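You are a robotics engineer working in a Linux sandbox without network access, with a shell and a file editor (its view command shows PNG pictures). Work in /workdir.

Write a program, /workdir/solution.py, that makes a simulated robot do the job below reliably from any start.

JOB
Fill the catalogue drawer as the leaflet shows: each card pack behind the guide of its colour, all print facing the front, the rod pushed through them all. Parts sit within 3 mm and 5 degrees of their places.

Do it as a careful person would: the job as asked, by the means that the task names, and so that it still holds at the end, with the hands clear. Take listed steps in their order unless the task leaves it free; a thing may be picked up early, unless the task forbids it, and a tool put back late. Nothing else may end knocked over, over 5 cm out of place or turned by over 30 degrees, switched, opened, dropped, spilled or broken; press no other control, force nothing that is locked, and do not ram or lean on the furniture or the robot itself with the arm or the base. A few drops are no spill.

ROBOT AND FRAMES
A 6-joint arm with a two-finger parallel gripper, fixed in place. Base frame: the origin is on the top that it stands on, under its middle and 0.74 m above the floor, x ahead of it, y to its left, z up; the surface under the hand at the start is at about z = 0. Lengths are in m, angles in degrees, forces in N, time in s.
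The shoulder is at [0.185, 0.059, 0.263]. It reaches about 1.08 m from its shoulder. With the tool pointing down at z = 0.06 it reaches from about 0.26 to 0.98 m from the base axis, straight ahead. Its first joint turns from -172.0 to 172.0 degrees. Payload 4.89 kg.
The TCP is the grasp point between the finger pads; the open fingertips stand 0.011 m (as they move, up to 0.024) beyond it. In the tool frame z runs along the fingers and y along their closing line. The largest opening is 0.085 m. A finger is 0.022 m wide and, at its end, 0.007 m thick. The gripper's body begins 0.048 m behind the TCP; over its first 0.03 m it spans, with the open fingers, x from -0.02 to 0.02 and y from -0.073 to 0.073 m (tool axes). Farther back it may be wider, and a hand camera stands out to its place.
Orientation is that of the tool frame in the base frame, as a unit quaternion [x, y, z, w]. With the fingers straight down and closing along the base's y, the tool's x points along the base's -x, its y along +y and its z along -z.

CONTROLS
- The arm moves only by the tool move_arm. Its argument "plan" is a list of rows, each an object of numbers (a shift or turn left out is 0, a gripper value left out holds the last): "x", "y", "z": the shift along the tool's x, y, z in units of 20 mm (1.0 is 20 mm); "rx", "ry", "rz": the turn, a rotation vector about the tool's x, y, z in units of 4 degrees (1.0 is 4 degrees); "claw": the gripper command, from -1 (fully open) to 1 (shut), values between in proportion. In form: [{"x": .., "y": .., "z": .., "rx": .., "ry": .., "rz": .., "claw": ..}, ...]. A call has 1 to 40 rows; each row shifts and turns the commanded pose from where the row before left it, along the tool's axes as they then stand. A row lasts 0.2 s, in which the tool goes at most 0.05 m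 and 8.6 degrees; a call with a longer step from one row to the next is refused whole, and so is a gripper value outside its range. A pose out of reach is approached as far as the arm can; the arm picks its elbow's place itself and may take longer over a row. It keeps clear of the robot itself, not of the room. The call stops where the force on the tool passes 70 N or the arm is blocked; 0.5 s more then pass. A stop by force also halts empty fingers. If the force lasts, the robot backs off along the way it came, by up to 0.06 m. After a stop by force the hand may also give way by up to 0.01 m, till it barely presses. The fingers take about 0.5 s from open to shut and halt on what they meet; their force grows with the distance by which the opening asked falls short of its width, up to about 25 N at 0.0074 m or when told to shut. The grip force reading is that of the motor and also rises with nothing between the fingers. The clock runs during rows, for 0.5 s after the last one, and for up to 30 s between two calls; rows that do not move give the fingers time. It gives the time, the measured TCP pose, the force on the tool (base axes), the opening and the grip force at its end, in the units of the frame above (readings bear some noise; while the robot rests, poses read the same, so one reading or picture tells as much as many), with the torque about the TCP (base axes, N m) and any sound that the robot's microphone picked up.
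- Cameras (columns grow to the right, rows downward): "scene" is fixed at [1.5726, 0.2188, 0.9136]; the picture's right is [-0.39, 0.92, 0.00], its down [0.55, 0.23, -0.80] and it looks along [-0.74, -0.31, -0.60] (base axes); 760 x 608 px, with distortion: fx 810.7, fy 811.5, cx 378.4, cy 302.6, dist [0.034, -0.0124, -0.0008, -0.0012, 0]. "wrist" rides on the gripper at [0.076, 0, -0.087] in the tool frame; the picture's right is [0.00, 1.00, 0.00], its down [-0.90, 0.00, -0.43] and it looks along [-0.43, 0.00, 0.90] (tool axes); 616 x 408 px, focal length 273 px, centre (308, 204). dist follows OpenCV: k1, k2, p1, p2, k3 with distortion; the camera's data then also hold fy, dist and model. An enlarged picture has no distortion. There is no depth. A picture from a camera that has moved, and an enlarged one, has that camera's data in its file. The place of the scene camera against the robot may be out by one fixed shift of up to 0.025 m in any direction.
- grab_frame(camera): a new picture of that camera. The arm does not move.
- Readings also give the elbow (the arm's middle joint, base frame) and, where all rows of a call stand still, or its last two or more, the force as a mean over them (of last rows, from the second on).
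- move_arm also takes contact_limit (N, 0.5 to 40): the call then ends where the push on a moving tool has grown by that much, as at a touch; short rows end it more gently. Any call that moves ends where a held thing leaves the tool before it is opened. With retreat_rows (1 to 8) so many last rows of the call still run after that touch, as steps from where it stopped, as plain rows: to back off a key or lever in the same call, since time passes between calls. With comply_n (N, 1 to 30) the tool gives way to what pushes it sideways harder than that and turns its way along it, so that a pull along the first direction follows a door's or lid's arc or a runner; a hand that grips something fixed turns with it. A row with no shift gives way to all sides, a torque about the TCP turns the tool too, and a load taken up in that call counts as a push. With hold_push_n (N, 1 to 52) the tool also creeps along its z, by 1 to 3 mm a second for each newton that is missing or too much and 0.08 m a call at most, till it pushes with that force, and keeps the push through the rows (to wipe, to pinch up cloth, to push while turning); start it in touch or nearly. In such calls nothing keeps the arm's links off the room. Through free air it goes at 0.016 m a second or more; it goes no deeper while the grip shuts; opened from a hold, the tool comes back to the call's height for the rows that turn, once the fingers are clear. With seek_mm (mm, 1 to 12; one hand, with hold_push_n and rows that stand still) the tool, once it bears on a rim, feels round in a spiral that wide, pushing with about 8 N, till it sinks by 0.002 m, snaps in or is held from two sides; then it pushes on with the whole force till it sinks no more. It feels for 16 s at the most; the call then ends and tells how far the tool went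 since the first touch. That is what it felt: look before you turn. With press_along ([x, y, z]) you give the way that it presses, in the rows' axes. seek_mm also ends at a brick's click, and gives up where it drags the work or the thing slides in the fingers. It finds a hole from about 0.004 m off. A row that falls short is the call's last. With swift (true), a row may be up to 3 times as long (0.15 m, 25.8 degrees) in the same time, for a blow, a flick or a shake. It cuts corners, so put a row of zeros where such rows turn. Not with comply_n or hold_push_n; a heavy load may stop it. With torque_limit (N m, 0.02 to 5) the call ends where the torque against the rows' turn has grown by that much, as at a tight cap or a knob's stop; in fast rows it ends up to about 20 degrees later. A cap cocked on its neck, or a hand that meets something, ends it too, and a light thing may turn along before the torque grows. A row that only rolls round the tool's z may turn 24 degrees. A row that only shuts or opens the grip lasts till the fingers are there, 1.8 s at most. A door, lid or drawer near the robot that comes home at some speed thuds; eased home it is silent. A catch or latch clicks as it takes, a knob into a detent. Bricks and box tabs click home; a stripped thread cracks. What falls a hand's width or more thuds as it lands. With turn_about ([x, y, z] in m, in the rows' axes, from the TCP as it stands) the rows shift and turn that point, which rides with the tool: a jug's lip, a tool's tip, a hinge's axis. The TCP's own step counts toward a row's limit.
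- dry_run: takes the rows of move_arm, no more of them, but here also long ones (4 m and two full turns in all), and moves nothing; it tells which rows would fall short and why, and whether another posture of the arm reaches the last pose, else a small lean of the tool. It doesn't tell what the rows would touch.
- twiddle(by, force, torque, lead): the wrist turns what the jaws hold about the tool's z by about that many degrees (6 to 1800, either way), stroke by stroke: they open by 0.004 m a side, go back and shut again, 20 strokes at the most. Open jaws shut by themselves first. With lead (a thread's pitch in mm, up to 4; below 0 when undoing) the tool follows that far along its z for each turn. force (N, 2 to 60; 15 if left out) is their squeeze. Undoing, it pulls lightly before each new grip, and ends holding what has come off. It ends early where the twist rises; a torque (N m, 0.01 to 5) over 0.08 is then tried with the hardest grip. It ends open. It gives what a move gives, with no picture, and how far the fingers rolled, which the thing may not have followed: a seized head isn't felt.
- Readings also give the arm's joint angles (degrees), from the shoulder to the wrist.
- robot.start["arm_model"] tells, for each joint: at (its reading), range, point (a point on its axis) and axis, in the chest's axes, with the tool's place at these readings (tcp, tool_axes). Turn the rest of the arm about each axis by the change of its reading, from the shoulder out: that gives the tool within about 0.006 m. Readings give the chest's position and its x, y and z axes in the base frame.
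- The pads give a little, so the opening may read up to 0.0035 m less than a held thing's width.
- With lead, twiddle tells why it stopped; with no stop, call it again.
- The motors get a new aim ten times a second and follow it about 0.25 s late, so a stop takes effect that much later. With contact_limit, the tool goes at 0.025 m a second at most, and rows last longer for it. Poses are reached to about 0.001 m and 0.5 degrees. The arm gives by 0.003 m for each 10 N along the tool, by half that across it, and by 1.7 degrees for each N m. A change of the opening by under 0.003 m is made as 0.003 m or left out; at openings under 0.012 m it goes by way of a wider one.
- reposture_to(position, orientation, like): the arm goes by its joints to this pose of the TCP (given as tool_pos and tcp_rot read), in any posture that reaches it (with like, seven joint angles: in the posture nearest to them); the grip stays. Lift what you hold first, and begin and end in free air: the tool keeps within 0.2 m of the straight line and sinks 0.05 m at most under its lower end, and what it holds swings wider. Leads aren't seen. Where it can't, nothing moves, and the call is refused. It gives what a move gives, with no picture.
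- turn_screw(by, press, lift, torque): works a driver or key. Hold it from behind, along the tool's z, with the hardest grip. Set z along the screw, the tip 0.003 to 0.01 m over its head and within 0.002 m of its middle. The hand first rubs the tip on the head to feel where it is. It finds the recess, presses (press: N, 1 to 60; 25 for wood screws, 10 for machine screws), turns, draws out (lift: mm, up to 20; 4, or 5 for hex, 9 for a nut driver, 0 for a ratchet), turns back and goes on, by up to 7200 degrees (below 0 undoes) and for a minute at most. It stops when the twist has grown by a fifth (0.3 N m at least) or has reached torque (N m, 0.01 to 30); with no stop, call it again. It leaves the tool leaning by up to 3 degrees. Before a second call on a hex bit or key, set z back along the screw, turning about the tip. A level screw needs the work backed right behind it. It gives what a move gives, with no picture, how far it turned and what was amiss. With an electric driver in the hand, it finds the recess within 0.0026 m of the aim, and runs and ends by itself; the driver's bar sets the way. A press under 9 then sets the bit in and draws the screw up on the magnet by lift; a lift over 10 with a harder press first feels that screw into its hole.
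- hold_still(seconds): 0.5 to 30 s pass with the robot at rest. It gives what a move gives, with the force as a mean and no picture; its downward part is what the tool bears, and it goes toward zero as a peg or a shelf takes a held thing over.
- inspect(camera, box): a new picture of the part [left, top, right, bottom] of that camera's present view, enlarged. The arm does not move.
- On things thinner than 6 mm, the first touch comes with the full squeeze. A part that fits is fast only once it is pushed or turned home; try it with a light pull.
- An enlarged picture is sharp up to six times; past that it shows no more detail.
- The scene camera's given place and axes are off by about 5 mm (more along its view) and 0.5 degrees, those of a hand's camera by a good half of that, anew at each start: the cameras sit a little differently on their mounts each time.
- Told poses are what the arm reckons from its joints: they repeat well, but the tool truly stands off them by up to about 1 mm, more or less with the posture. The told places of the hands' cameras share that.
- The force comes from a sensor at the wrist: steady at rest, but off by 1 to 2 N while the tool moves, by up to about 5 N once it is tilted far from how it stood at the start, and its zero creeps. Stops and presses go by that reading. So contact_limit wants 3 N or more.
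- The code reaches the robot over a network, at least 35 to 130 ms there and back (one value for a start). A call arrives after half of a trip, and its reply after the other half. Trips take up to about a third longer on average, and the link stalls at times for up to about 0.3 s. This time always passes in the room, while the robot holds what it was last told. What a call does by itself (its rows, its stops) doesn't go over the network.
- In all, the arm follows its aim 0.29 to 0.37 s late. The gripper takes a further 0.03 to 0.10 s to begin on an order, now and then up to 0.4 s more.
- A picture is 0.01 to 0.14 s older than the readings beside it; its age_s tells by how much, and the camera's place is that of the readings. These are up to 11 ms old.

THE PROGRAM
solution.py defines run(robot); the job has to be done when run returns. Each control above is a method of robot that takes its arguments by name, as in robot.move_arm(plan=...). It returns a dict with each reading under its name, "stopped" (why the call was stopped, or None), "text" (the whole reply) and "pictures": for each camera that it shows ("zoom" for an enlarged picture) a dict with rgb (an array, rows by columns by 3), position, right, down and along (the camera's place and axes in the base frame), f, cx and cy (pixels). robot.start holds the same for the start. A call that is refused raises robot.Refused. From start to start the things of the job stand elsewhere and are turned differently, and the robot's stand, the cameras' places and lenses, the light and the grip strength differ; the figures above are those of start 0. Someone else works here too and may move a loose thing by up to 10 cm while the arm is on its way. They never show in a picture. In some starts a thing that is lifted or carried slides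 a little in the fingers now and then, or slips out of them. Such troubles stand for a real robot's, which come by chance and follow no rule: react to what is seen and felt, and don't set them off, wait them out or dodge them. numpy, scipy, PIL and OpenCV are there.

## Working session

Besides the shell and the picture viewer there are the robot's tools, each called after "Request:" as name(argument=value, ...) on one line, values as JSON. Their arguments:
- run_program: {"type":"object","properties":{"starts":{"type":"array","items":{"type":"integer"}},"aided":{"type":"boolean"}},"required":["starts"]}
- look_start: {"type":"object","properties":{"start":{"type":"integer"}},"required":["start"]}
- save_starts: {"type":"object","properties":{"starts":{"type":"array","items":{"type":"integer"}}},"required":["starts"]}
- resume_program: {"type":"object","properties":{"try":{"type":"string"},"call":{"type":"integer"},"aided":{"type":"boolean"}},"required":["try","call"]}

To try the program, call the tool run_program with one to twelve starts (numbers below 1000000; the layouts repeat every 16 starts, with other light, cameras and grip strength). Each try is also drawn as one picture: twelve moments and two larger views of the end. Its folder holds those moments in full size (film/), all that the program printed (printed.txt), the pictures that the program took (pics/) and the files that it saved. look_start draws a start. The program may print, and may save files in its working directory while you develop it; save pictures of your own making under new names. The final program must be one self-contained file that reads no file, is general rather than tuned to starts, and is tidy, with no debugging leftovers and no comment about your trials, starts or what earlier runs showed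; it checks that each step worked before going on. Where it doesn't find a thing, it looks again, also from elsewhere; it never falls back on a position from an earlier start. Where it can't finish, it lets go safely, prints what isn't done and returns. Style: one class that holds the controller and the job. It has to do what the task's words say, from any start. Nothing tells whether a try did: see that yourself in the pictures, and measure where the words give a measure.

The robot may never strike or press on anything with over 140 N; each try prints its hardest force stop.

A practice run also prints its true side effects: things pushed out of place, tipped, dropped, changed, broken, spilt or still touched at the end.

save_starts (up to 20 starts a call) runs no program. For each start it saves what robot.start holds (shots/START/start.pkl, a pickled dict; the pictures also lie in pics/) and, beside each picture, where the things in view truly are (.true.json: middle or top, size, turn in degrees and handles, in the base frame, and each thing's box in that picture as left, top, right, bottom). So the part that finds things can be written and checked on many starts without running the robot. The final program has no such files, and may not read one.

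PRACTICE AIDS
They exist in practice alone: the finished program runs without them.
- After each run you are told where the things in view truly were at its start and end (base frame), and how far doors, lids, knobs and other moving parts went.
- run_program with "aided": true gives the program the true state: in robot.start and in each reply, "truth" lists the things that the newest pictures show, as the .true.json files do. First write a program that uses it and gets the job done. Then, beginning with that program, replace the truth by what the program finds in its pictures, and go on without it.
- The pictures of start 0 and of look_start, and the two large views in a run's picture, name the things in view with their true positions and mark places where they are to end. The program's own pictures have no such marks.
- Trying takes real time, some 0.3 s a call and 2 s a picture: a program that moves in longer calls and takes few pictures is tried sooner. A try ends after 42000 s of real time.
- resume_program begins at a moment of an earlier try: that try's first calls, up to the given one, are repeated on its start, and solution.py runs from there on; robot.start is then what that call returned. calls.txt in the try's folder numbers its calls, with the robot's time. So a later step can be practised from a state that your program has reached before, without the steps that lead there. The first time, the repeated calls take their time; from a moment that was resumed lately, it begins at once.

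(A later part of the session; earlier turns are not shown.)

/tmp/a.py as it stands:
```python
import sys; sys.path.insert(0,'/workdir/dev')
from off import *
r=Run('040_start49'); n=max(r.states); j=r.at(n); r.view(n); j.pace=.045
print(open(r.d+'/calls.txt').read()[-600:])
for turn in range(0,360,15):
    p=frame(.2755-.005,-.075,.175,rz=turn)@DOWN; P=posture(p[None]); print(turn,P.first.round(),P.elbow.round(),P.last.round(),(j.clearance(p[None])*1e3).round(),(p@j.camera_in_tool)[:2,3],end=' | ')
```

View /tmp/k.png

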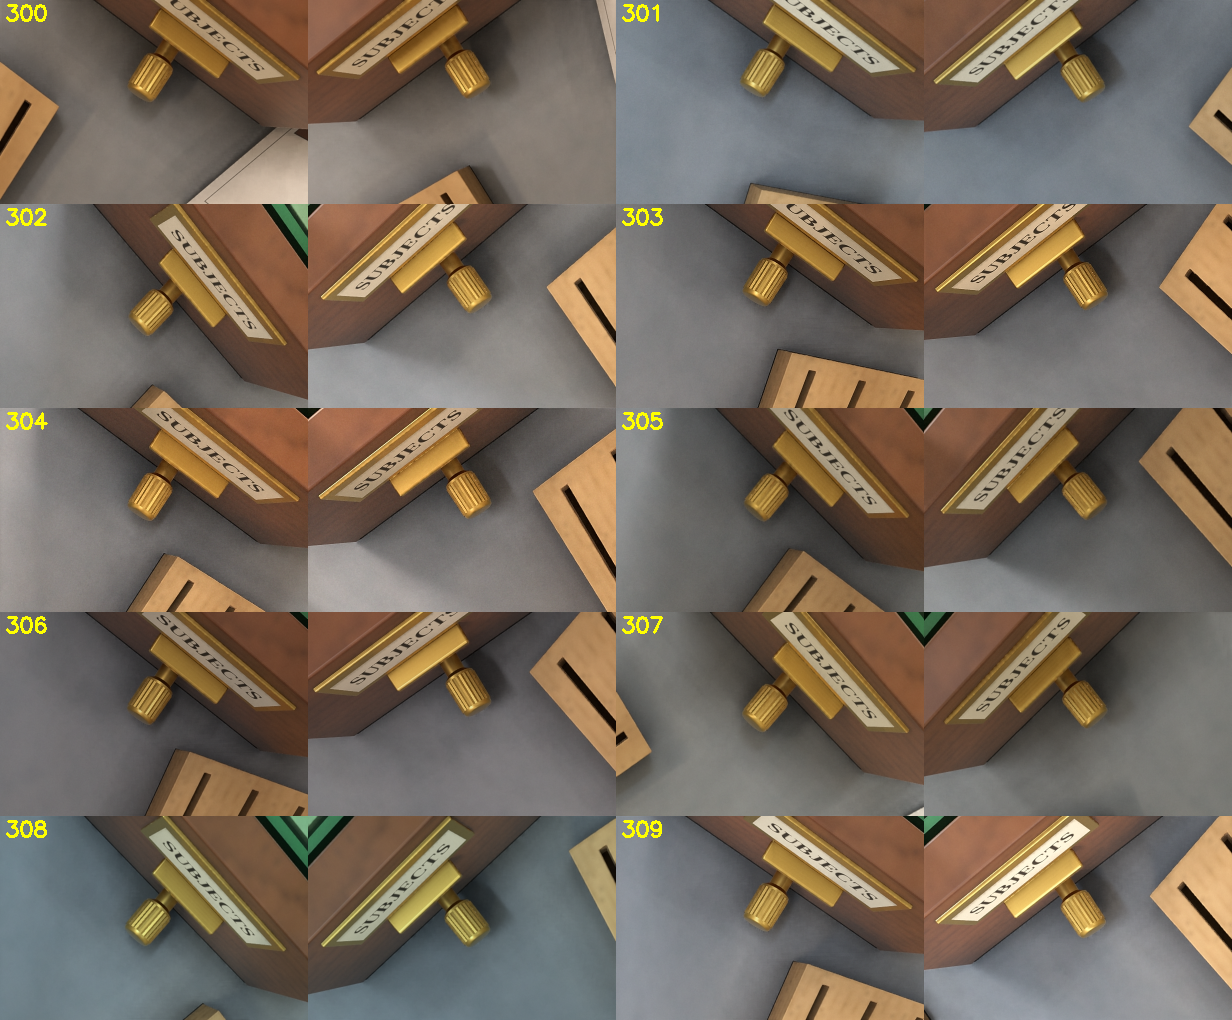

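View /workdir/runs/085_start302/film.png

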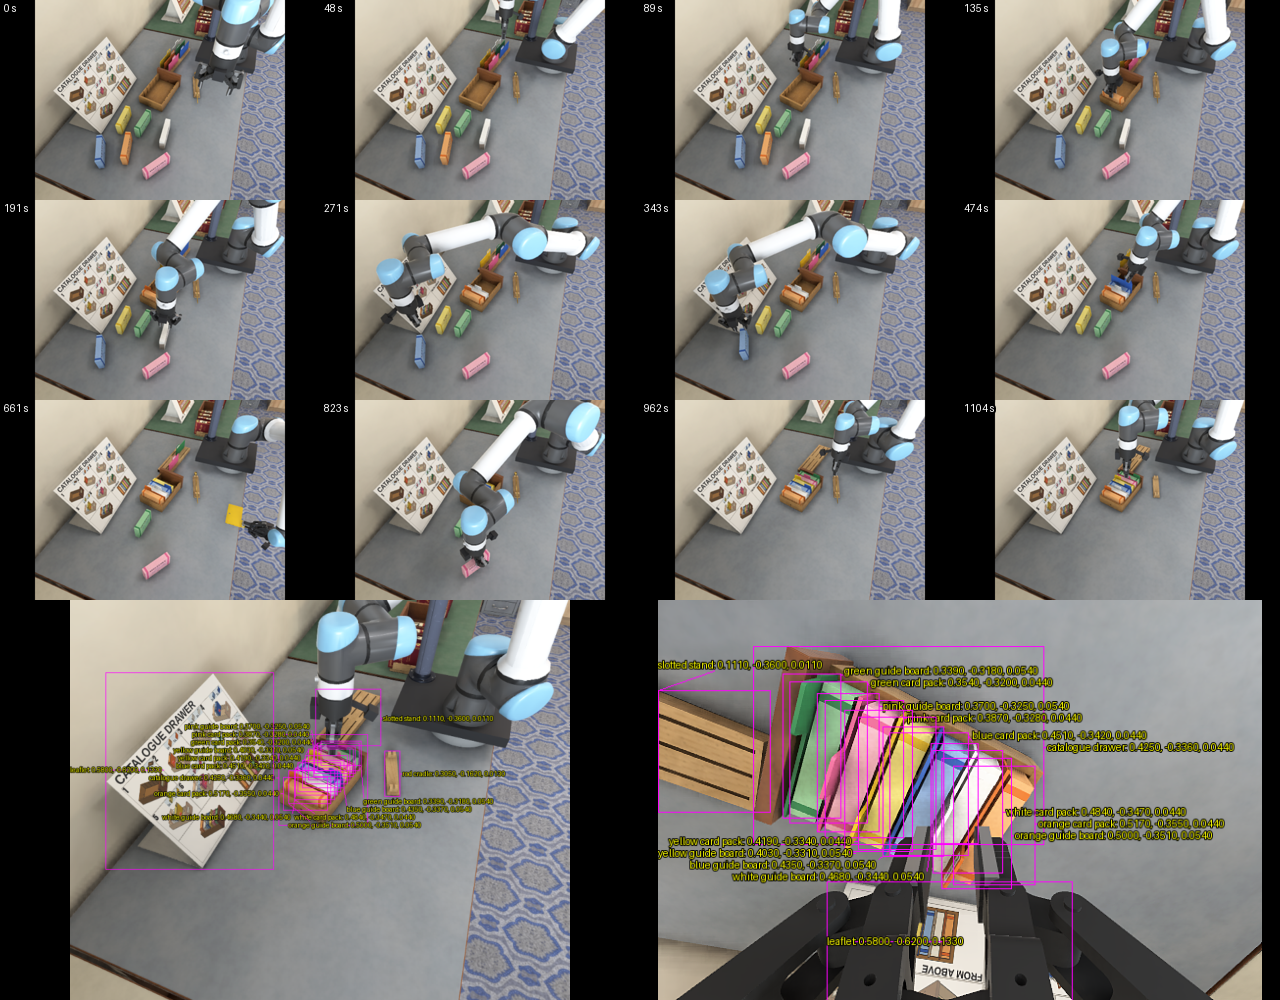

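```bash
cd /workdir; cat src/c.py; cut -c1-170 runs/084_start127/log.txt | head -150
```

```text
    # ------------------------------------------------------------------------------ handling

    def release_height(self, name, grasp):
        """How far over its seat a part is when the fingertips come down to the guide behind it."""
        if name not in PACKS[1:]:
            return 0.0
        tips = apply(grasp, [(-0.011, 0, FINGERTIP), (0.011, 0, FINGERTIP)])
        return BOARD_HEIGHT + 0.0018 - tips[:, 2].min()

    def fits_drawer(self, name, grasp):
        """Whether a part that is held like this can be set into its seat."""
        seat = self.poses["drawer"] @ SEATS[name] @ grasp
        lowest, opening = self.release_height(name, grasp), THICKNESS[name] + 0.004
        poses = np.array([raised(seat, lowest + z) for z in (0, 0.01, 0.11)])
        return (grasp[2, 2] < -0.8 and reachable(*poses)
                and self.clearance(poses, [name], opening, bare=True).min() > 0.0008)

    def can_take(self, name, grasp):
        poses = np.array([drawn_back(self.poses[name] @ grasp, d) for d in (0, 0.01, 0.02)])
        opening = width_at(name, grasp) + FINGER_ROOM
        return reachable(*poses) and self.clearance(poses, [name], opening).min() > 0.002

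    def choose_grasp(self, name):
        """A grasp that takes a part from where it is straight into its seat, or None."""
        if name in PACKS:
            places = [(20 * abs(x), x, PACK_HEIGHT - 0.012) for x in np.linspace(-0.05, 0.05, 41)]
        else:
            places = [(cost, TAB[name.split()[0]], TAB_HEIGHT - depth)
                      for cost, depth in enumerate((0.016, 0.013, 0.01))]
        options = [(cost + abs(tilt) / 15, pinch(x, z, tilt, turn))
                   for cost, x, z in places for tilt in range(-35, 36, 5) for turn in (0, 180)]
        return next((grasp for _, grasp in sorted(options, key=lambda option: option[0])
                     if self.can_take(name, grasp) and self.fits_drawer(name, grasp)), None)

    def hover(self, name, grasp):
        self.grip(width_at(name, grasp) + FINGER_ROOM)
        self.travel(self.within_reach(drawn_back(self.poses[name] @ grasp, 0.04)))

    def close_on(self, name, grasp):
        goal, width = self.poses[name] @ grasp, width_at(name, grasp)
        if not self.feel([(drawn_back(goal, 0.02), 0.01), (goal, 0.005)]):
            self.lose(name, "is in the fingers' way")
        if by_edges(grasp) or name == "rod" and apply(grasp, (0, 0, FINGERTIP))[2] > -0.003:
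            # Feel for what the part lies on; wide open fingers reach deeper as they close.
            self.grip(width + 0.003)
            self.feel([(goal @ frame(z=0.004), 0.0005)], 3)
            self.move(drawn_back(self.aim, 0.0012 * by_edges(grasp)))
            self.grip(width - 0.009)
        else:
            self.grip(0)
        if not max(width - 0.004, 0.0015) < self.opening < width + 0.002:
            self.grip(self.opening + 0.01)
            self.lose(name, "isn't between the fingers")
        self.held, self.grasp, self.taken_from = name, grasp, self.poses[name]
        self.in_hand = inv(self.aim) @ self.taken_from

    def pick(self, name, grasp, spread):
        """Look once more from close by, then close the fingers on the thing."""
        self.hover(name, grasp)
        view = self.close_view("wrist" if self.aim[2, 2] < -0.3 else "scene", self.outline(name))
        least = 0.5 if name == "rod" else GOOD_MATCH
        if not self.confirm([view], name, spread, self.poses[name], least=least, trust=1.2):
            self.lose(name)
        self.close_on(name, grasp)

    def lift(self, height):
        start = self.aim[2, 3]
        if not (self.rise(start + min(height, 0.025), 0.008) and self.rise(start + height)):
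            raise RuntimeError("the hand is held back")

    def release(self, room=0.004):
        self.held = None
        self.grip(self.opening + room)
        self.move(drawn_back(self.aim, 0.025), 0.008)
        self.rise(0.2)

    def set_down(self, place):
        goal = place @ inv(self.in_hand)
        self.travel(raised(goal, 0.05))
        self.feel([(raised(goal, 0.008), 0.005), (raised(goal, -0.002), 0.001)])
        self.release(FINGER_ROOM)

    def carry(self, name, grasp, place):
        self.hover(name, grasp)
        self.close_on(name, grasp)
        self.lift(0.06)
        self.set_down(place)

    def free_place(self):
        """The held thing's pose, shifted down to a spot on the table that has room and reach."""
        def merit(shift):
            room = self.room(outline + shift, ["table"]).min()
            return min(room, 0.1) - overreach([frame(*shift) @ self.tool])

        outline = self.outline(self.held)
        spots = self.middle + self.random.uniform(-1, 1, (200, 2)) * [0.35, 0.2]
        shifts = np.c_[spots - outline[:, :2].mean(0), np.full(200, -outline[:, 2].min())]
        return frame(*max(shifts, key=merit)) @ self.poses[self.held]

    def put_back(self):
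        """Set the held thing down where it was taken from or, failing that, on a free spot."""
        try:
            self.set_down(self.taken_from)
        except RuntimeError:
            if self.held:
                self.set_down(self.free_place())

    # --------------------------------------------------------------------- packs and guides

    def over_seat(self, height, forward=0.0, aside=0.0, turn=0.0):
        """The tool pose that puts the held part that far above, ahead of and beside its seat."""
        seat = self.poses["drawer"] @ SEATS[self.held]
        return seat @ frame(aside, -forward, height, rz=turn) @ inv(self.in_hand)

    def off_seat(self, name):
        return between(self.poses["drawer"] @ SEATS[name], self.poses[name])

    def foot_ends(self):
        """Where both ends of the held part's lower edge are, from the middle of its seat."""
        return apply(frame(*self.off_seat(self.held)), [(-0.065, 0, 0), (0.065, 0, 0)])

    def check_drawer(self, views):
        """Make sure that the drawer is still in its place, unless the arm hides most of it."""
        pose = level(self.poses["drawer"])
        shown = sum(len(self.visible_edges(view, "drawer", pose)[0]) for view in views)
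        if shown > 120 and not self.refit(views, "drawer", ON_TABLE / 2, pose):
            self.lose("drawer")

    def check_hold(self, drawer_too=True):
        """Measure how the held thing sits in the fingers, and where the drawer is."""
        part, drawer = self.outline(self.held), self.outline("drawer")
        views = [self.close_view("scene", np.r_[part, drawer]), self.close_view("wrist", part)]
        if drawer_too:
            self.check_drawer([views[0], self.close_view("wrist", drawer)])
        guesses = [self.tool @ frame(z=0.015, rx=roll) @ frame(z=-0.015) @ self.in_hand
                   for roll in ([0] if self.held == "rod" else [0, -3, 3])]
        if not self.refit(views, self.held, IN_FINGERS, *guesses):
            raise RuntimeError(f"the {self.held} doesn't sit in the fingers as it should")
        self.in_hand = inv(self.tool) @ self.poses[self.held]

    def lower_pack(self):
        """Pass in front of the last guide's tab, then go down between the drawer's walls."""
        rim, end = RIM - FLOOR, self.release_height(self.held, inv(self.in_hand))
        self.feel([(self.over_seat(0.104, 0.003), 0.008), (self.over_seat(0.07, 0.003), 0.005),
                   (self.over_seat(rim + 0.004), 0.005), (self.over_seat(rim - 0.003), 0.002),
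                   (self.over_seat(end + 0.001), 0.004)])
        if self.foot_ends()[:, 2].max() > end + 0.004:
            raise RuntimeError(f"the {self.held} met something on its way down")
        aside, behind_seat, _ = self.foot_ends().mean(0)
        if np.hypot(aside, behind_seat) > 0.0006:
            self.feel([(self.over_seat(end + 0.001, behind_seat, -aside), 0.001)])

    def enter_grooves(self, aside):
        """Ease the guide past the rim with a wiggle that dies away; tell whether it is in."""
        rim, beats = RIM - FLOOR, np.arange(39)
        heights = np.interp(beats, [0, 30, 38], [rim + 0.0015, rim - 0.002, rim - 0.005])
        fading = np.minimum((38 - beats) / 8, 1)
        swings = np.sin(np.outer(beats, [1.1, 0.5, 0.75])) * fading[:, None]
        wiggle = swings * [0.0023, 0.001, 0.7] + [0, aside, 0]
        self.feel([(self.over_seat(rim + 0.003), 0.002)])
        self.follow([self.over_seat(z, *rest) for z, rest in zip(heights, wiggle)], contact_limit=9)
        self.check_hold(drawer_too=False)
        return self.foot_ends()[:, 2].max() < rim - 0.001

    def lower_guide(self):
        above = RIM - FLOOR + 0.006
        if not self.feel([(self.over_seat(0.09, 0.001), 0.008), (self.over_seat(above), 0.005)]):
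            raise RuntimeError(f"the {self.held} met something on its way down")
        # The end that is farther from the fingers jams when it rubs, so keep off its side.
        aside = 0.012 * inv(self.in_hand)[0, 3]
        for _ in range(5):
            self.check_hold()
            if self.enter_grooves(aside):
                for more in np.sign(aside) * np.array([0, 0.0008, -0.0008]):
                    legs = (self.foot_ends()[:, 2].mean(), 0.001), (0.006, 0.003), (0.0005, 0.002)
                    self.feel([(self.over_seat(z, 0, aside + more), pace) for z, pace in legs], 7)
                    if self.foot_ends()[:, 2].max() < 0.005:
                        return
            self.move(raised(self.aim, above - self.foot_ends()[:, 2].min()), 0.005)
        raise RuntimeError(f"the {self.held} doesn't go into its grooves")

    def in_seat(self, name, tolerance=0.003):
        seat, middle = self.poses["drawer"] @ SEATS[name], frame(*SHAPES[name].bounds.mean(0))
        off = between(seat @ middle, self.poses[name] @ middle)
        off[2] = max(off[2], 0)
        return norm(off[:3]) < tolerance and norm(off[3:]) < 5

    def sits_right(self, views, name, tolerance=0.003):
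        return (self.refit(views, name, IN_SEAT, self.poses["drawer"] @ SEATS[name])
                and self.in_seat(name, tolerance))

    def locate_part(self, name):
        if name in GUIDES and name not in self.poses:
            self.locate_guides()
        if name in self.last_seen or name not in self.poses:
            self.locate_fallen(name)
        elif name in PACKS:
            self.locate_pack(name)
        else:
            self.locate_guide(name)

    def take_part(self, name):
        for _ in range(5):
            self.last_seen[name] = self.poses[name]
            grasp = self.choose_grasp(name)
            if grasp is not None:
                self.pick(name, grasp, ON_TABLE / 2 if name in PACKS else IN_SLOT)
                return self.lift(CARRY_HEIGHT + FLOOR)
            grasps = self.possible_grasps(name)
            if grasps:
                self.lay_at_edge(name, grasps)
            else:
                self.drag_clear(name)
        raise RuntimeError(f"there is no way to grip the {name}")

    def seat_part(self, name):
        self.travel(self.over_seat(CARRY_HEIGHT))
        self.check_hold()
        if name in PACKS:
            self.lower_pack()
        else:
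            self.lower_guide()
        self.release()
        # A pack has some play between its guides till the rod has centred it.
        tolerance = 0.0045 if name in PACKS else 0.003
        views = [self.close_view(camera, self.outline("drawer")) for camera in ("wrist", "scene")]
        if not (self.sits_right(views, name, tolerance)
                or self.sits_right(views + self.locate_drawer(), name, tolerance)):
            self.lose(name, "doesn't sit in its place")

    def file_part(self, name):
        if "drawer" not in self.poses:
            self.locate_drawer()
        if self.held and not self.fits_drawer(name, self.grasp):
            self.put_back()
        if not self.held:
            self.locate_part(name)
            if not self.in_seat(name):
                self.take_part(name)
        if self.held:
            self.seat_part(name)
        self.seated.append(name)
> get_bearings [] (after call 0)
> survey [] (after call 0)
  #1 t=1 move 3  p=[ 560.6 -298.3  330.4] w=85.2 F=[0.5, 0.2, -0.3] M=[-0.03, 0.09, -0.02]   
  #2 t=2 move 1  p=[ 560.7 -298.3  330.3] w=85.2 F=[0.8, 0.1, 0.0] M=[-0.01, 0.12, -0.01]   
  #3 t=5 move 11  p=[ 156.7 -375.4  330.6] w=85.2 F=[0.6, -0.2, 0.2] M=[0.03, 0.1, -0.01]   
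  #5 t=8 move 12  p=[ 623.2 -385.9  329.8] w=85.2 F=[0.0, 0.0, 0.8] M=[-0.01, 0.01, -0.01]   
  #7 t=14 move 22  p=[ 653.7 -109.5  330.2] w=85.2 F=[0.1, -0.6, 0.3] M=[0.08, 0.02, -0.01]   
  #9 t=17 move 11  p=[ 226.1 -157.2  330.4] w=85.2 F=[0.5, 0.1, 0.0] M=[-0.01, 0.08, -0.01]   
search drawer score 0.95 at [ 494.39 -281.53    0.  ] ERR [-16.6   3.5   0. ] yaw 2.2 tilt 0 cpu 0.4
  #12 t=20 move 10  p=[ 584.4 -268.1  218. ] w=85.2 F=[0.0, -0.2, -0.2] M=[0.01, 0.01, 0.01]   
  #14 t=23 move 10  p=[ 455.  -223.4  217.6] w=85.2 F=[0.8, 0.1, 0.2] M=[0.0, 0.12, 0.0]   
  #16 t=25 move 8  p=[ 454.  -328.8  217.6] w=85.2 F=[0.3, 0.6, 0.1] M=[-0.08, 0.07, 0.0]   
  #18 t=28 move 8  p=[ 574.7 -296.2  217.3] w=85.2 F=[-0.1, 0.3, 0.3] M=[-0.07, -0.02, 0.01]   
measure drawer pics [13, 15, 17, 19] match 0.83 moved [-16.65   4.63  -0.04   0.04   0.02  -1.97] ERR [ 0.2 -0.5 -0. ] yaw 0.2 tilt 0 cpu 1.1
measure drawer pics [13, 15, 17, 19] match 0.82 moved [-0.15  4.63 -0.04  0.04  0.02 -1.97] ERR [ 0.2 -0.5 -0. ] yaw 0.2 tilt 0 cpu 1.1
measure drawer pics [13, 15, 17, 19] match 0.82 moved [16.35  4.63 -0.04  0.04  0.02 -1.97] ERR [ 0.2 -0.5 -0. ] yaw 0.2 tilt 0 cpu 1.0
measure drawer pics [13, 15, 17, 19] match 0.40 moved [-0.09  3.51 -0.05  0.03 -0.01 -1.97] ERR [-32.9  -0.6  -0. ] yaw 0.2 tilt 0 cpu 1.1
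measure drawer pics [13, 15, 17, 19] match 0.48 moved [-3.3  -4.2  -0.04 -0.03  0.01 -1.98] ERR [-11.7  -0.5  -0. ] yaw -179.8 tilt 0 cpu 1.0
measure drawer pics [13, 15, 17, 19] match 0.48 moved [13.18 -4.19 -0.04 -0.03  0.02 -1.98] ERR [-11.8  -0.5  -0. ] yaw -179.8 tilt 0 cpu 1.0
measure drawer pics [13, 15, 17, 19] match 0.37 moved [-3.34 -3.1  -0.04 -0.03  0.   -1.95] ERR [-44.8  -0.7  -0. ] yaw -179.8 tilt 0 cpu 1.1
measure drawer pics [13, 15, 17, 19] match 0.54 moved [13.1  -5.34 -0.06 -0.04  0.02 -2.  ] ERR [21.2 -0.4 -0.1] yaw -179.8 tilt 0 cpu 1.0
calibrate wrist pics [13, 15, 17, 19] mount [-1.2   1.66 -3.9  -0.13 -0.56 -0.03] ERR [ 0.2 -0.5 -0. ] yaw 0.2 tilt 0 cpu 8.4
measure drawer pics [20] match 0.85 moved [ 0.  0. -0.  0. -0.  0.] ERR [ 0.2 -0.5 -0. ] yaw 0.2 tilt 0 cpu 0.3
measure drawer pics [20] match 0.85 moved [ 0.  0. -0.  0. -0.  0.] ERR [ 0.2 -0.5 -0. ] yaw 0.2 tilt 0 cpu 0.4
measure drawer pics [20] match 0.87 moved [ 0.  0. -0.  0. -0.  0.] ERR [ 0.2 -0.5 -0. ] yaw 0.2 tilt 0 cpu 0.3
calibrate scene pics [20] mount [18.18 -6.7   0.75 -0.04 -0.64  0.32] ERR [ 0.2 -0.5 -0. ] yaw 0.2 tilt 0 cpu 1.0
search leaflet score 0.81 at [ 432.5  -548.82    0.  ] ERR [10.6 -1.8  0. ] yaw 0.4 tilt 0 cpu 0.7
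search stand score 0.93 at [ 202.34 -298.9     0.  ] ERR [ 1.3  6.1 -0. ] yaw 174.1 tilt 0 cpu 0.5
search cradle score 0.95 at [291.93 -82.68   0.  ] ERR [-2.1  1.3 -0. ] yaw -0.7 tilt 0 cpu 0.7
search orange pack score 0.87 at [ 880.62 -293.27    0.  ] ERR [-1.4 -0.3 -0.5] yaw -179.0 tilt 0 cpu 0.4
search white pack score 0.96 at [ 737.34 -111.45    0.  ] ERR [-4.7  1.5 -0.5] yaw -179.8 tilt 0 cpu 0.6
search blue pack score 0.98 at [ 837.54 -505.1     0.  ] ERR [-4.5  2.9 -0.5] yaw 1.1 tilt 0 cpu 0.9
search yellow pack score 0.98 at [ 794.69 -374.51    0.  ] ERR [-2.3  1.5 -0.5] yaw -1.2 tilt 0 cpu 0.5
search pink pack score 0.79 at [ 922.06 -222.58    0.  ] ERR [24.1 -4.6 -0.5] yaw -178.1 tilt 0 cpu 0.5
search green pack score 0.98 at [ 718.94 -294.54    0.  ] ERR [-1.1  0.5 -0.5] yaw 178.0 tilt 0 cpu 0.5
> plan_ahead [] (after call 20)
> locate_guides [] (after call 20)
  #21 t=47 move 18  p=[ 243.7 -239.7  245. ] w=85.2 F=[0.2, -0.1, -0.2] M=[0.02, 0.03, 0.01]   
  #23 t=51 move 17  p=[ 238.4 -358.   244.9] w=85.2 F=[0.2, 0.0, 0.4] M=[0.0, 0.04, 0.0]   
measure0 stand pics [22, 24] match 0.23 moved [-0.51 -0.07  0.09  0.01  0.02  0.17] ERR [0.8 6.  0.1] yaw 174.3 tilt 0 cpu 0.0
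measure stand pics [22, 24] match 0.73 moved [-1.36 -5.54 -0.39  0.13  0.06  5.59] ERR [-0.1  0.6 -0.4] yaw 179.7 tilt 0 cpu 0.1
measure stand pics [22, 24] match 0.73 moved [-1.39 -5.47 -0.65  0.46  0.13  5.59] ERR [-0.1  0.6 -0.7] yaw 179.7 tilt 0 cpu 0.2
measure0 orange guide pics [22, 24] match 0.58 moved [-0.03 -0.59  0.24 -0.24 -0.17 -0.37] ERR [-0.5 -0.2  0.2] yaw 179.3 tilt 0 cpu 0.0
measure orange guide pics [22, 24] match 0.57 moved [ 0.03 -0.54  0.49 -0.12 -0.28 -0.38] ERR [-0.5 -0.3  0.5] yaw 179.3 tilt 0 cpu 0.1
measure orange guide pics [22, 24] match 0.89 moved [ 0.15  0.81  0.74  0.11  0.03 -0.1 ] ERR [-0.5 -0.6  0.7] yaw -0.4 tilt 0 cpu 0.1
measure0 white guide pics [22, 24] match 0.90 moved [-0.05 -0.62  0.66 -0.28 -0.14 -0.05] ERR [-0.5 -0.3  0.7] yaw 179.7 tilt 0 cpu 0.0
measure white guide pics [22, 24] match 0.90 moved [-0.11 -0.57  0.65 -0.24 -0.13 -0.05] ERR [-0.5 -0.3  0.7] yaw 179.7 tilt 0 cpu 0.1
measure white guide pics [22, 24] match 0.90 moved [ 0.11  0.57  0.65  0.24  0.13 -0.05] ERR [-0.5 -0.3  0.7] yaw -0.3 tilt 0 cpu 0.1
measure0 blue guide pics [22, 24] match 0.54 moved [-0.19 -0.44  0.56  0.05  0.03 -0.26] ERR [-0.4 -0.6  0.6] yaw 179.5 tilt 0 cpu 0.0
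measure blue guide pics [22, 24] match 0.55 moved [-0.21 -0.31  0.56  0.15  0.04 -0.24] ERR [-0.4 -0.5  0.6] yaw 179.5 tilt 0 cpu 0.1
measure blue guide pics [22, 24] match 0.91 moved [ 0.15  0.49  0.5   0.01  0.05 -0.25] ERR [-0.5 -0.6  0.5] yaw -0.5 tilt 0 cpu 0.1
measure0 yellow guide pics [22, 24] match 0.58 moved [-0.1  -0.64  0.57 -0.12  0.09 -0.48] ERR [ 0.1 -0.3  0.6] yaw 179.2 tilt 0 cpu 0.0
measure yellow guide pics [22, 24] match 0.57 moved [-0.09 -1.2   0.57 -0.55  0.04 -0.44] ERR [ 0.1 -0.5  0.6] yaw 179.3 tilt 0 cpu 0.1
measure yellow guide pics [22, 24] match 0.91 moved [ 0.05  1.16  0.63  0.4  -0.04 -0.15] ERR [ 0.2 -0.5  0.6] yaw -0.4 tilt 0 cpu 0.1
measure0 pink guide pics [22, 24] match 0.90 moved [ 0.1  -0.58  0.72  0.17 -0.04  0.02] ERR [0.3 0.4 0.7] yaw 179.7 tilt 0 cpu 0.0
measure pink guide pics [22, 24] match 0.90 moved [ 0.15 -0.6   0.71  0.15 -0.03  0.02] ERR [0.3 0.4 0.7] yaw 179.7 tilt 0 cpu 0.1
measure pink guide pics [22, 24] match 0.90 moved [-0.06  0.61  0.72 -0.15  0.04  0.02] ERR [0.2 0.3 0.7] yaw -0.3 tilt 0 cpu 0.1
measure0 green guide pics [22, 24] match 0.56 moved [-0.42  0.41  0.3   0.37  0.23  0.28] ERR [-0.1  0.1  0.3] yaw 180.0 tilt 0 cpu 0.0
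measure green guide pics [22, 24] match 0.56 moved [-0.43  0.45  0.31  0.4   0.25  0.29] ERR [-0.1  0.1  0.3] yaw -180.0 tilt 0 cpu 0.1
measure green guide pics [22, 24] match 0.89 moved [ 0.13  0.02  0.36 -0.16  0.16  0.01] ERR [-0.1 -0.2  0.4] yaw -0.3 tilt 0 cpu 0.1
> locate_rod [] (after call 24)
  #25 t=56 move 8  p=[ 296.9 -103.3  149.3] w=85.2 F=[-0.2, -0.2, 0.2] M=[0.01, -0.03, 0.01]   
  #27 t=61 move 20  p=[325.3 -50.4 149.1] w=85.2 F=[0.1, -0.3, 0.2] M=[0.02, 0.01, -0.01]   
measure0 cradle pics [26, 28] match 0.46 moved [ 0.48  0.46 -0.13  0.02 -0.05 -0.27] ERR [-2.5  0.8 -0.1] yaw -1.0 tilt 0 cpu 0.0
measure cradle pics [26, 28] match 0.83 moved [-1.66  1.68 -0.56 -0.01  0.01  0.84] ERR [-0.3 -0.3 -0.6] yaw 0.1 tilt 0 cpu 0.2
measure0 rod pics [26, 28] match 0.81 moved [-0.02  0.67 -0.2  -0.    0.01 -0.03] ERR [-0.3 -0.5  0.3] yaw 0.1 tilt 15 cpu 0.0
measure rod pics [26, 28] match 0.81 moved [-0.03  0.72 -0.23  0.    0.05  0.  ] ERR [-0.3 -0.6  0.3] yaw 0.1 tilt 15 cpu 0.1
measure rod pics [26, 28] match 0.34 moved [-1.62 -1.06 -0.54  0.    0.08  0.23] ERR [-41.8  -3.9  -0. ] yaw -179.7 tilt 15 cpu 0.1
< locate_rod True
> clear_way [] (after call 28)
> locate_drawer [] (after call 28)
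  #29 t=64 move 7  p=[ 490.7 -243.4  218.2] w=85.2 F=[0.1, 0.1, 0.0] M=[-0.03, 0.01, -0.02]   
  #31 t=69 move 22  p=[ 550.2 -335.1  217.9] w=85.2 F=[0.0, 0.2, 0.2] M=[-0.04, 0.02, 0.0]   
measure0 drawer pics [30, 32] match 0.82 moved [-0.05 -0.17 -0.16  0.03  0.05  0.01] ERR [ 0.2 -0.3 -0.2] yaw 0.2 tilt 0 cpu 0.0
measure drawer pics [30, 32] match 0.82 moved [-0.05 -0.18 -0.16  0.02  0.05  0.01] ERR [ 0.2 -0.3 -0.2] yaw 0.2 tilt 0 cpu 0.6
measure drawer pics [30, 32] match 0.82 moved [16.44 -0.18 -0.16  0.03  0.05  0.01] ERR [ 0.2 -0.3 -0.2] yaw 0.2 tilt 0 cpu 0.5
measure drawer pics [30, 32] match 0.49 moved [-0.08 -0.19 -0.33  0.02 -0.03  0.  ] ERR [33.3 -0.2 -0.3] yaw 0.2 tilt 0 cpu 0.6
measure drawer pics [30, 32] match 0.82 moved [-16.55  -0.18  -0.16   0.03   0.05   0.01] ERR [ 0.2 -0.3 -0.2] yaw 0.2 tilt 0 cpu 0.6
> turn_drawer [np.int64(-15)] (after call 32)
  #33 t=74 move 1  p=[ 550.1 -335.1  217.9] w=0.0 F=[0.2, 0.3, 0.2] M=[-0.06, 0.05, 0.01]   
  #34 t=79 move 20  p=[ 409.  -380.8  143.7] w=0.0 F=[0.2, -0.4, 0.2] M=[0.07, 0.03, 0.01]   
  #36 t=82 move 8 {'contact_limit': 4} p=[ 409.4 -380.7   94. ] w=0.0 F=[-0.1, -0.1, 0.6] M=[0.02, -0.01, 0.02]   
  #37 t=86 move 19 {'contact_limit': 25} p=[ 394.1 -314.    94.2] w=0.0 F=[-1.0, -1.9, 0.7] M=[0.0, 0.03, 0.01]   
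  #38 t=88 move 2  p=[ 391.7 -319.9   94.1] w=0.0 F=[0.3, 0.5, 0.1] M=[-0.05, 0.07, 0.0]   
  #39 t=89 move 5  p=[ 392.1 -320.2  119. ] w=0.0 F=[-0.3, 0.1, 0.0] M=[-0.03, -0.03, -0.02]   
  #40 t=91 move 5  p=[ 392.  -320.   183.8] w=0.0 F=[-0.2, -0.1, -0.1] M=[0.01, -0.01, 0.0]   
> locate_drawer [] (after call 40)
  #41 t=96 move 24  p=[ 504.9 -292.8  218.1] w=0.0 F=[-0.2, 0.1, -0.1] M=[-0.02, -0.02, -0.02]   
  #43 t=102 move 24  p=[ 525.5 -216.4  218.1] w=0.0 F=[-0.1, 0.1, 0.4] M=[-0.02, -0.01, 0.0]   
measure0 drawer pics [42, 44] match 0.20 moved [-0.02 -0.08 -0.13  0.02  0.05 -0.01] ERR [ 9.2 -4.2 -0.1] yaw -0.8 tilt 0 cpu 0.0
measure drawer pics [42, 44] match 0.82 moved [ 9.6  -1.34 -0.11  0.    0.05  1.17] ERR [ 0.2 -0.6 -0.1] yaw 0.4 tilt 0 cpu 0.5
measure drawer pics [42, 44] match 0.82 moved [26.1  -1.34 -0.11  0.01  0.05  1.17] ERR [ 0.2 -0.6 -0.1] yaw 0.4 tilt 0 cpu 0.5
measure drawer pics [42, 44] match 0.42 moved [ 9.55 -2.06 -0.43 -0.01  0.    1.17] ERR [32.4 -8.3 -0.4] yaw 0.4 tilt 0 cpu 0.5
measure drawer pics [42, 44] match 0.82 moved [-6.9  -1.34 -0.11  0.01  0.05  1.17] ERR [ 0.2 -0.6 -0.1] yaw 0.4 tilt 0 cpu 0.5
> file_part ['orange pack'] (after call 44)
> locate_pack ['orange pack'] (after call 44)
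  #45 t=108 move 8  p=[ 822.4 -229.1  182.3] w=0.0 F=[-0.5, 0.1, 0.1] M=[-0.03, -0.06, -0.01]   
  #47 t=115 move 30  p=[ 891.6 -321.5  182.6] w=0.0 F=[-0.5, 0.3, 0.3] M=[-0.07, -0.06, 0.0]   
measure0 orange pack pics [46, 48] match 0.94 moved [ 1.6   0.7  -0.2  -0.04  0.01 -1.38] ERR [ 0.3  0.3 -0.7] yaw 179.6 tilt 0 cpu 0.0
measure orange pack pics [46, 48] match 0.94 moved [ 1.61  0.7  -0.2  -0.04  0.01 -1.38] ERR [ 0.3  0.3 -0.7] yaw 179.6 tilt 0 cpu 0.2
ink orange pack [[nan, 0.01], [0.53, nan]]
facing orange pack ERR [ 0.3  0.3 -0.7] yaw -0.4 tilt 0
> take_part ['orange pack'] (after call 48)
GRASP orange pack [ 0.  0. 63.] tilt 0.0 dir 1.0
> pick ['orange pack'] (after call 48)
  #49 t=117 move 1  p=[ 891.6 -321.5  182.5] w=32.8 F=[-0.6, 0.2, 0.2] M=[-0.05, -0.06, 0.01]   
  #50 t=120 move 12  p=[ 882.  -292.7  127.6] w=32.8 F=[0.1, -0.1, 0.5] M=[0.02, 0.02, 0.04]   
measure0 orange pack pics [51] match 0.97 moved [-0.    0.06  0.18 -0.    0.02 -0.01] ERR [ 0.3  0.2 -0.5] yaw -0.4 tilt 0 cpu 0.0
measure orange pack pics [51] match 0.97 moved [-0.    0.06  0.18 -0.    0.02 -0.01] ERR [ 0.3  0.2 -0.5] yaw -0.4 tilt 0 cpu 0.0
CLOSE orange pack [ 0.  0. 63.] along [ 0. -0. -1.] dir 1.0
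  #52 t=123 move 8 {'contact_limit': 4} p=[ 882.4 -292.8   87.3] w=32.8 F=[0.3, -0.1, 0.3] M=[-0.01, 0.05, 0.02]   
  #53 t=124 move 1  p=[ 882.3 -292.8   87.4] w=24.0 F=[-0.4, 0.4, 0.5] M=[-0.01, -0.03, 0.03]   
  #54 t=126 move 5  p=[ 882.4 -293.   112.6] w=24.0 F=[0.1, 0.1, -2.0] M=[-0.01, 0.02, -0.01]   
  #55 t=128 move 7  p=[ 882.3 -292.5  213.6] w=24.0 F=[0.2, 0.0, -1.8] M=[0.01, 0.01, -0.01]   
  #56 t=131 move 12  p=[ 596.6 -271.6  213. ] w=24.0 F=[0.5, 0.2, -1.4] M=[-0.02, 0.07, 0.01]   
measure0 drawer pics [57, 59] match 0.84 moved [ 0.2   0.14 -0.14  0.    0.01  0.07] ERR [ 0.  -0.7 -0.1] yaw 0.5 tilt 0 cpu 0.0
measure drawer pics [57, 59] match 0.85 moved [ 0.2   0.19 -0.14 -0.01  0.01  0.08] ERR [ 0.  -0.7 -0.1] yaw 0.5 tilt 0 cpu 0.4
measure0 orange pack pics [57, 58] match 0.96 moved [ 0.51  0.23 -0.37  0.05 -0.01 -0.17] ERR [0.7 0.  0.3] yaw 0.2 tilt 0 cpu 0.0
measure orange pack pics [57, 58] match 0.96 moved [ 0.57  0.15 -0.33 -0.01 -0.04 -0.17] ERR [ 0.6 -0.   0.3] yaw 0.2 tilt 0 cpu 0.1
measure orange pack pics [57, 58] match 0.86 moved [ 0.01 -0.12 -0.07 -0.22 -3.76 -0.37] ERR [-0.5  3.3  0.6] yaw 0.2 tilt 0 cpu 0.1
measure orange pack pics [57, 58] match 0.80 moved [ 0.62 -0.2  -3.99 -0.2  -0.41  0.45] ERR [ 2.4 -0.2 -3.3] yaw 0.8 tilt 0 cpu 0.1
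HOLD orange pack tool in part [ -0.51   0.14 -87.22  -0.05   0.    -0.19] vs seat [ -0.53   0.15 119.41   0.02   0.16  -0.32]
> lower_pack [] (after call 59)
  #60 t=139 move 31 {'contact_limit': 4} p=[ 596.2 -271.3   94.7] w=24.0 F=[0.2, 0.0, -0.7] M=[0.0, 0.04, 0.01]   
    feel True vs seat [-0.73 -0.33  1.11  0.02  0.16 -0.32]
  #61 t=140 move 2 {'contact_limit': 4} p=[ 596.6 -272.3   94.6] w=24.0 F=[0.4, -0.2, -1.1] M=[0.03, 0.06, 0.01]   
    feel True vs seat [ 0.15  0.3   1.01  0.02  0.16 -0.32]
> release [] (after call 61)
  #62 t=141 move 1  p=[ 596.6 -272.3   94.7] w=28.4 F=[-0.3, -0.3, 0.4] M=[0.04, -0.04, 0.01]   
  #63 t=143 move 5  p=[ 596.4 -272.3  119.2] w=28.4 F=[0.1, 0.1, 0.1] M=[-0.02, 0.02, -0.01]   
  #64 t=145 move 6  p=[ 596.3 -272.   200. ] w=28.4 F=[0.2, 0.0, -0.4] M=[0.0, 0.02, 0.0]   
measure0 orange pack pics [65, 66] match 0.83 moved [-0.19 -0.12  0.04 -0.11  0.07 -0.02] ERR [ 0.4 -0.2 -0.1] yaw 0.5 tilt 0 cpu 0.0
measure orange pack pics [65, 66] match 0.83 moved [-0.19 -0.12  0.05 -0.1   0.07 -0.02] ERR [ 0.4 -0.2 -0.1] yaw 0.5 tilt 0 cpu 0.1
SITS orange pack True [-0.14 -0.05  0.04 -0.11  0.07 -0.02]
  back ink [nan, nan]
> file_part ['orange guide'] (after call 66)
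> locate_guide ['orange guide'] (after call 66)
> take_part ['orange guide'] (after call 66)
GRASP orange guide [42.5  0.  80. ] tilt 0.0 dir 1.0
> pick ['orange guide'] (after call 66)
  #67 t=146 move 1  p=[ 596.3 -272.   199.9] w=12.4 F=[0.1, -0.1, -0.2] M=[0.01, 0.02, 0.0]   
  #68 t=149 move 11  p=[ 239.1 -301.   149.2] w=12.4 F=[0.5, 0.2, 0.4] M=[-0.02, 0.06, 0.0]   
measure0 orange guide pics [69] match 0.90 moved [ 0.43  0.17  0.26 -0.04  0.02  0.04] ERR [-0.9 -0.8  1. ] yaw -0.3 tilt 0 cpu 0.0
measure orange guide pics [69] match 0.90 moved [ 0.17 -0.76  0.12 -0.75  0.03 -0.02] ERR [-0.7 -0.4  0.9] yaw -0.4 tilt 0 cpu 0.1
CLOSE orange guide [42.5  0.  80. ] along [ 0. -0. -1.] dir 1.0
  #70 t=152 move 8 {'contact_limit': 4} p=[ 238.  -302.1  108.9] w=12.4 F=[0.4, 0.0, 0.6] M=[-0.01, 0.04, 0.02]   
  #71 t=153 move 1  p=[ 238.  -302.2  109. ] w=2.7 F=[0.3, 0.4, 0.7] M=[-0.04, 0.04, 0.0]   
  #72 t=155 move 5  p=[ 238.  -301.6  134.4] w=2.7 F=[0.2, 0.1, 0.4] M=[-0.02, 0.04, -0.02]   
  #73 t=157 move 7  p=[ 237.8 -301.6  235.8] w=2.7 F=[0.3, 0.4, -0.4] M=[-0.05, 0.05, -0.01]   
  #74 t=160 move 11  p=[ 570.7 -309.3  229.6] w=2.7 F=[0.0, 0.1, -0.6] M=[-0.03, 0.01, -0.01]   
```

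```bash
cd /workdir; sed -n 618,837p src/a.py
```

```text
        wanted = min(0.018, self.clearance(np.array([self.aim, goal])).min() - 0.002)
        for trial in range(400):
            if gap >= wanted and trial % 80 == 0:
                break
            shake = self.random.normal(size=(3, 3)) + self.random.normal(size=3)
            other = detours + shake * self.random.choice([0.008, 0.02, 0.05])
            other[:, 2] = abs(other[:, 2])
            rating = rate(through(other))
            if rating[0] < cost:
                (cost, gap), best, detours = rating, through(other), other
        if gap < min(wanted, 0.001):
            raise RuntimeError("there is no clear way for the arm")
        pace = self.pace * (0.78 if self.held else 1)
        return np.concatenate([sweep(a, b, pace) for a, b in best])

    def travel(self, goal, exactly=True):
        """Go to the goal; once the arm has met something unforeseen, it goes slowly for good."""
        arrived = self.follow(self.route(goal))
        if self.stopped:
            self.pace = 0.01
            raise RuntimeError("the arm was stopped on its way")
        if exactly and not arrived:
            raise RuntimeError("the arm fell short of its goal")

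    def rise(self, height, pace=0.02):
        """Go straight up till the TCP is at that height, drawing in where the reach ends."""
        goal = raised(self.aim, max(height - self.aim[2, 3], 0))
        return self.move(self.within_reach(goal), pace)

    @staticmethod
    def within_reach(pose):
        """The pose, shifted over the table as far as the first joint and the elbow need."""
        x, y, _ = 0.004 * unit((pose[:3, 3] - SHOULDER) * [1, 1, 0])
        for _ in range(100):
            joints = posture(pose[None])
            if not 18 < joints.elbow[0] < 157:
                pose = frame(*np.sign(joints.elbow - 90) * [x, y]) @ pose
            elif joints.first[0] < -105.5:
                pose = frame(-y, x) @ pose
            else:
                break
        return pose

    # --------------------------------------------------------------------------- perception

    def as_view(self, camera, picture):
        told = np.eye(4)
        axes = np.array([picture["right"], picture["down"], picture["along"]]).T
        told[:3, :3] = Rotation.from_matrix(axes).as_matrix()
        told[:3, 3] = picture["position"]
        rgb = cv2.GaussianBlur(np.asarray(picture["rgb"], np.float32), (0, 0), 0.7)
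        return SimpleNamespace(camera=camera, told=told, focal=picture["f"], rgb=rgb,
                               centre=np.array([picture["cx"], picture["cy"]]) - 0.5,
                               size=np.array(rgb.shape[1::-1]), image=16 * np.sqrt(rgb + 10),
                               hand=(self.tool, hand_boxes(self.opening)),
                               arm=(np.eye(4), arm_boxes(self.tool)))

    def eye(self, view):
        return view.told @ self.mounts[view.camera]

    def wide_view(self):
        return self.as_view("wrist", self.robot.grab_frame(camera="wrist")["pictures"]["wrist"])

    def close_view(self, camera, points, margin=0.015):
        """An enlarged picture that takes in the points."""
        lens = self.lenses[camera]
        told = lens.told if camera == "scene" else self.tool @ self.camera_in_tool
        local = apply(inv(told @ self.mounts[camera]), points)
        pixels = np.clip(project(lens, local), 0, lens.size)
        extent = np.ptp(pixels, axis=0) + 2 * margin * lens.focal / abs(local[:, 2].mean())
        half = lens.size / 2 * np.clip((extent / lens.size).max(), 1 / 6, 0.98)
        middle = np.clip((pixels.min(0) + pixels.max(0)) / 2, half, lens.size - half)
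        box = [int(round(v)) for v in (*middle - half, *middle + half)]
        return self.as_view(camera, self.robot.inspect(camera=camera, box=box)["pictures"]["zoom"])

    def outline(self, name):
        return apply(self.poses[name], corners(SHAPES[name].bounds))

    def with_riders(self, name, pose):
        """The poses of a thing and, if it is the drawer, of the parts that sit in it."""
        riders = self.seated if name == "drawer" else ()
        return {name: pose, **{part: pose @ SEATS[part] for part in riders}}

    def hidden(self, view, points, poses):
        """Which points the robot or the known things cover, with some things at other poses."""
        middle = points.sum(0) / max(len(points), 1)
        covers = [view.hand, view.arm, (np.eye(4), ROBOT_BOXES)]
        covers += [(pose, SHAPES[name].boxes) for name, pose in {**self.poses, **poses}.items()
                   if name in poses or norm(pose[:2, 3] - middle[:2]) < 0.35]
        return behind(points, self.eye(view)[:3, 3], covers)

    def visible_edges(self, view, name, pose):
        """Both ends of the pieces of a thing's edges that the view shows, in the thing's frame."""
        shape, to_camera = SHAPES[name], inv(self.eye(view)) @ pose
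        aside = unit(np.cross([1, 0, 0], inv(to_camera)[:3, 3]))
        starts, ends = (p[:, :3] + p[:, 3:] * aside for p in (shape.starts, shape.ends))
        local = apply(to_camera, starts)
        slant = norm(np.cross(unit(local), unit(apply(to_camera, ends) - local)), axis=1)
        shown = in_picture(view, project(view, local), 4) & (slant > 0.35)
        if name in GUIDES:
            # On a thin board, inner edges are easily taken for its outline: leave them out.
            shown &= box_distance(apply(inv(to_camera), 1.002 * local), shape.boxes) > 0
        shown[shown] = ~self.hidden(view, apply(pose, starts[shown]), self.with_riders(name, pose))
        return starts[shown], ends[shown]

    def scan(self, views, edges, pose, span):
        return [scan_edges(view, inv(self.eye(view)) @ pose, starts, ends, span)
                for view, (starts, ends) in zip(views, edges) if len(starts)]

    def hunt(self, scans, free, total):
        """Of many random changes, in units of free, the one that brings most edges near edges."""
        changes = self.random.normal(size=(3000, 12)) * np.linspace(0, 2, 3000)[:, None] ** 0.5
        gaps = [distance_transform_edt(scan.clarity < 0.6, sampling=(1e4, 0.5)) for scan in scans]
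        typical = np.mean([norm(scan.slopes * free, axis=1).mean() / scan.scale for scan in scans])
        for tolerance in np.geomspace(0.0008 + 0.25 * typical, 0.0005, 7):
            score = -0.003 * ((total + changes) ** 2).sum(1)
            for scan, gap, share in zip(scans, gaps, importance(scans, free)):
                merit = np.exp(-0.5 * (gap / scan.scale / tolerance) ** 2)
                merit -= 0.5 * merit.mean(1, keepdims=True)
                step = np.rint(2 * (changes @ (scan.slopes * free).T - scan.steps[0])).astype(int)
                score += merit[scan.pieces, np.clip(step, 0, len(scan.steps) - 1)] @ share
            best = changes[np.argsort(-score)[:50]]
            leaps = np.where(self.random.random((1500, 12)) < 0.1, 2, 0.7 * tolerance / typical)
            changes = np.repeat(best, 30, axis=0) + self.random.normal(size=(1500, 12)) * leaps
        return best[0]

    def measure(self, views, name, guess, spread, play=np.zeros(6), hunts=3):
        """Fit a thing's edges to the views; give its pose and the share of its edges that show.

        spread tells how far each of the pose's six numbers may be off. With play, which tells
        the same of the camera on its mount, that is fitted too.
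        """
        free, total = np.r_[spread, play], np.zeros(12)
        free[3] *= name != "rod"
        camera, pose, match = views[0].camera, guess, 0.0
        for span in [None] * hunts + [0.0015] + [0.001] * 4:
            if span != 0.001:
                edges = [self.visible_edges(view, name, pose) for view in views]
            scans = self.scan(views, edges, pose, span or 0.01 + 3.5 * free[[0, 1, 2, 6]].max())
            if not scans:
                return guess, 0.0
            if span is None:
                step = self.hunt(scans, free, total)
            else:
                step, match = settle(scans, free, total)
            total += step
            pose = pose @ frame(*(free * step)[:6])
            self.mounts[camera] = self.mounts[camera] @ frame(*(free * step)[6:])
        return pose, match

    def covered(self, view, covers):
        """For each pixel, whether one of the covers stands in front of the table (0 to 1)."""
        pixels = (np.moveaxis(np.mgrid[:60, :80][::-1], 0, -1) + 0.5) / [80, 60] * view.size
        eye, slants = self.eye(view), (pixels.reshape(-1, 2) - view.centre) / view.focal
        rays = slants @ eye[:3, :2].T + eye[:3, 2]
        points = eye[:3, 3] - rays * eye[2, 3] / np.minimum(rays[:, 2:], -0.2)
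        hidden = behind(points, eye[:3, 3], covers)
        return cv2.resize(hidden.reshape(60, 80).astype(float), view.size)

    def colour_maps(self, views, name, shaded=False):
        """A colour map of each view, with NaN on the arm and, for white things, on the leaflet.

        White in the shade is as grey as the table: it counts only where that can't show.
        """
        known = [(pose, SHAPES[key].boxes) for key, pose in self.poses.items()]
        page = [(self.leaflet @ PAGE, 1.08 * LEAFLET_BOXES)] if "white" in name else []
        maps = []
        for view in views:
            shade = 0.8 * self.covered(view, known) if shaded else 0
            values = colour_map(view, self.grey[view.camera], name, shade)
            maps.append(np.where(self.covered(view, [view.arm, *page]) > 0, np.nan, values))
        return maps

    def colours_at(self, views, maps, points):
        """The colour maps' values at the points: one layer for each view, NaN where unseen."""
        layers = []
        for view, values in zip(views, maps):
            pixels = project(view, apply(inv(self.eye(view)), points))
            column, row = np.moveaxis(np.clip(pixels + 0.5, 0, view.size - 1).astype(int), -1, 0)
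            layers.append(np.where(in_picture(view, pixels, 0), values[row, column], np.nan))
        return np.array(layers)

    def coloured(self, views, maps, points):
        layers = self.colours_at(views, maps, points)
        return np.nansum(layers, axis=0) / (np.isfinite(layers).sum(0) + 0.05)

    def search(self, views, name, middle, extent):
        """Where on the table a face of the thing's colour is, with other colours round it."""
        def vacant(points):
            return np.all([box_distance(apply(inv(pose), points), boxes) > 0.005
                           for pose, boxes in others], axis=0)

        def rate(places):
            poses = frames(places) @ frame(*-face.middle[:2])
            ring = np.fmin.reduce(self.colours_at(views, maps, apply_all(poses, face.ring)))
            inside = self.coloured(views, maps, apply_all(poses, face.inside)).mean(1)
            inside *= vacant(places[:, :3] + face.middle * [0, 0, 1])
            outward = (poses[:, :2, 1] * unit(places[:, :2] - self.middle)).sum(1)
            turned_away = (name == "leaflet") & ((outward < 0.7) | ((places[:, 5] + 15) % 90 > 30))
            return inside - np.nan_to_num(ring, nan=0.5).mean(1) - turned_away

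        face, maps = PATCHES[name.split()[-1]], self.colour_maps(views, name)
        others = [(pose, SHAPES[key].bounds[None] * [1, 1, 4])
                  for key, pose in self.poses.items() if key != name]
        if self.leaflet is not None and name != "leaflet":
            others += [(self.leaflet @ PAGE, LEAFLET_BOXES), (self.table, OFF_TABLE)]
        axes = [np.arange(c - e, c + e, face.cell) for c, e in zip(middle, extent)]
        cells = np.array(list(itertools.product(*axes, face.middle[2:])))
        merit = self.coloured(views, maps, cells) * vacant(cells)
        cells = cells[np.argsort(-merit)[:np.clip((merit > 0.45).sum(), 1, 1500)]]
        places = np.array([(x, y, 0, 0, 0, yaw) for x, y, _ in cells for yaw in range(0, 360, 10)])
        scores = np.concatenate([rate(part) for part in np.array_split(places, 12)])
        for size in np.outer([1, 0.7, 0.45, 0.3], [face.cell, face.cell, 0, 0, 0, 5]):
            best = scores.reshape(-1, 36).argmax(1) + np.arange(0, len(scores), 36)
            best = best[np.argsort(-scores[best])[:50]]
            steps = self.random.normal(size=(len(best), 36, 6)) * size
            steps[:, 0] = 0
            places = (places[best, None] + steps).reshape(-1, 6)
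            scores = rate(places)
        return frame(*places[scores.argmax()]) @ frame(*-face.middle[:2]), scores.max()
```

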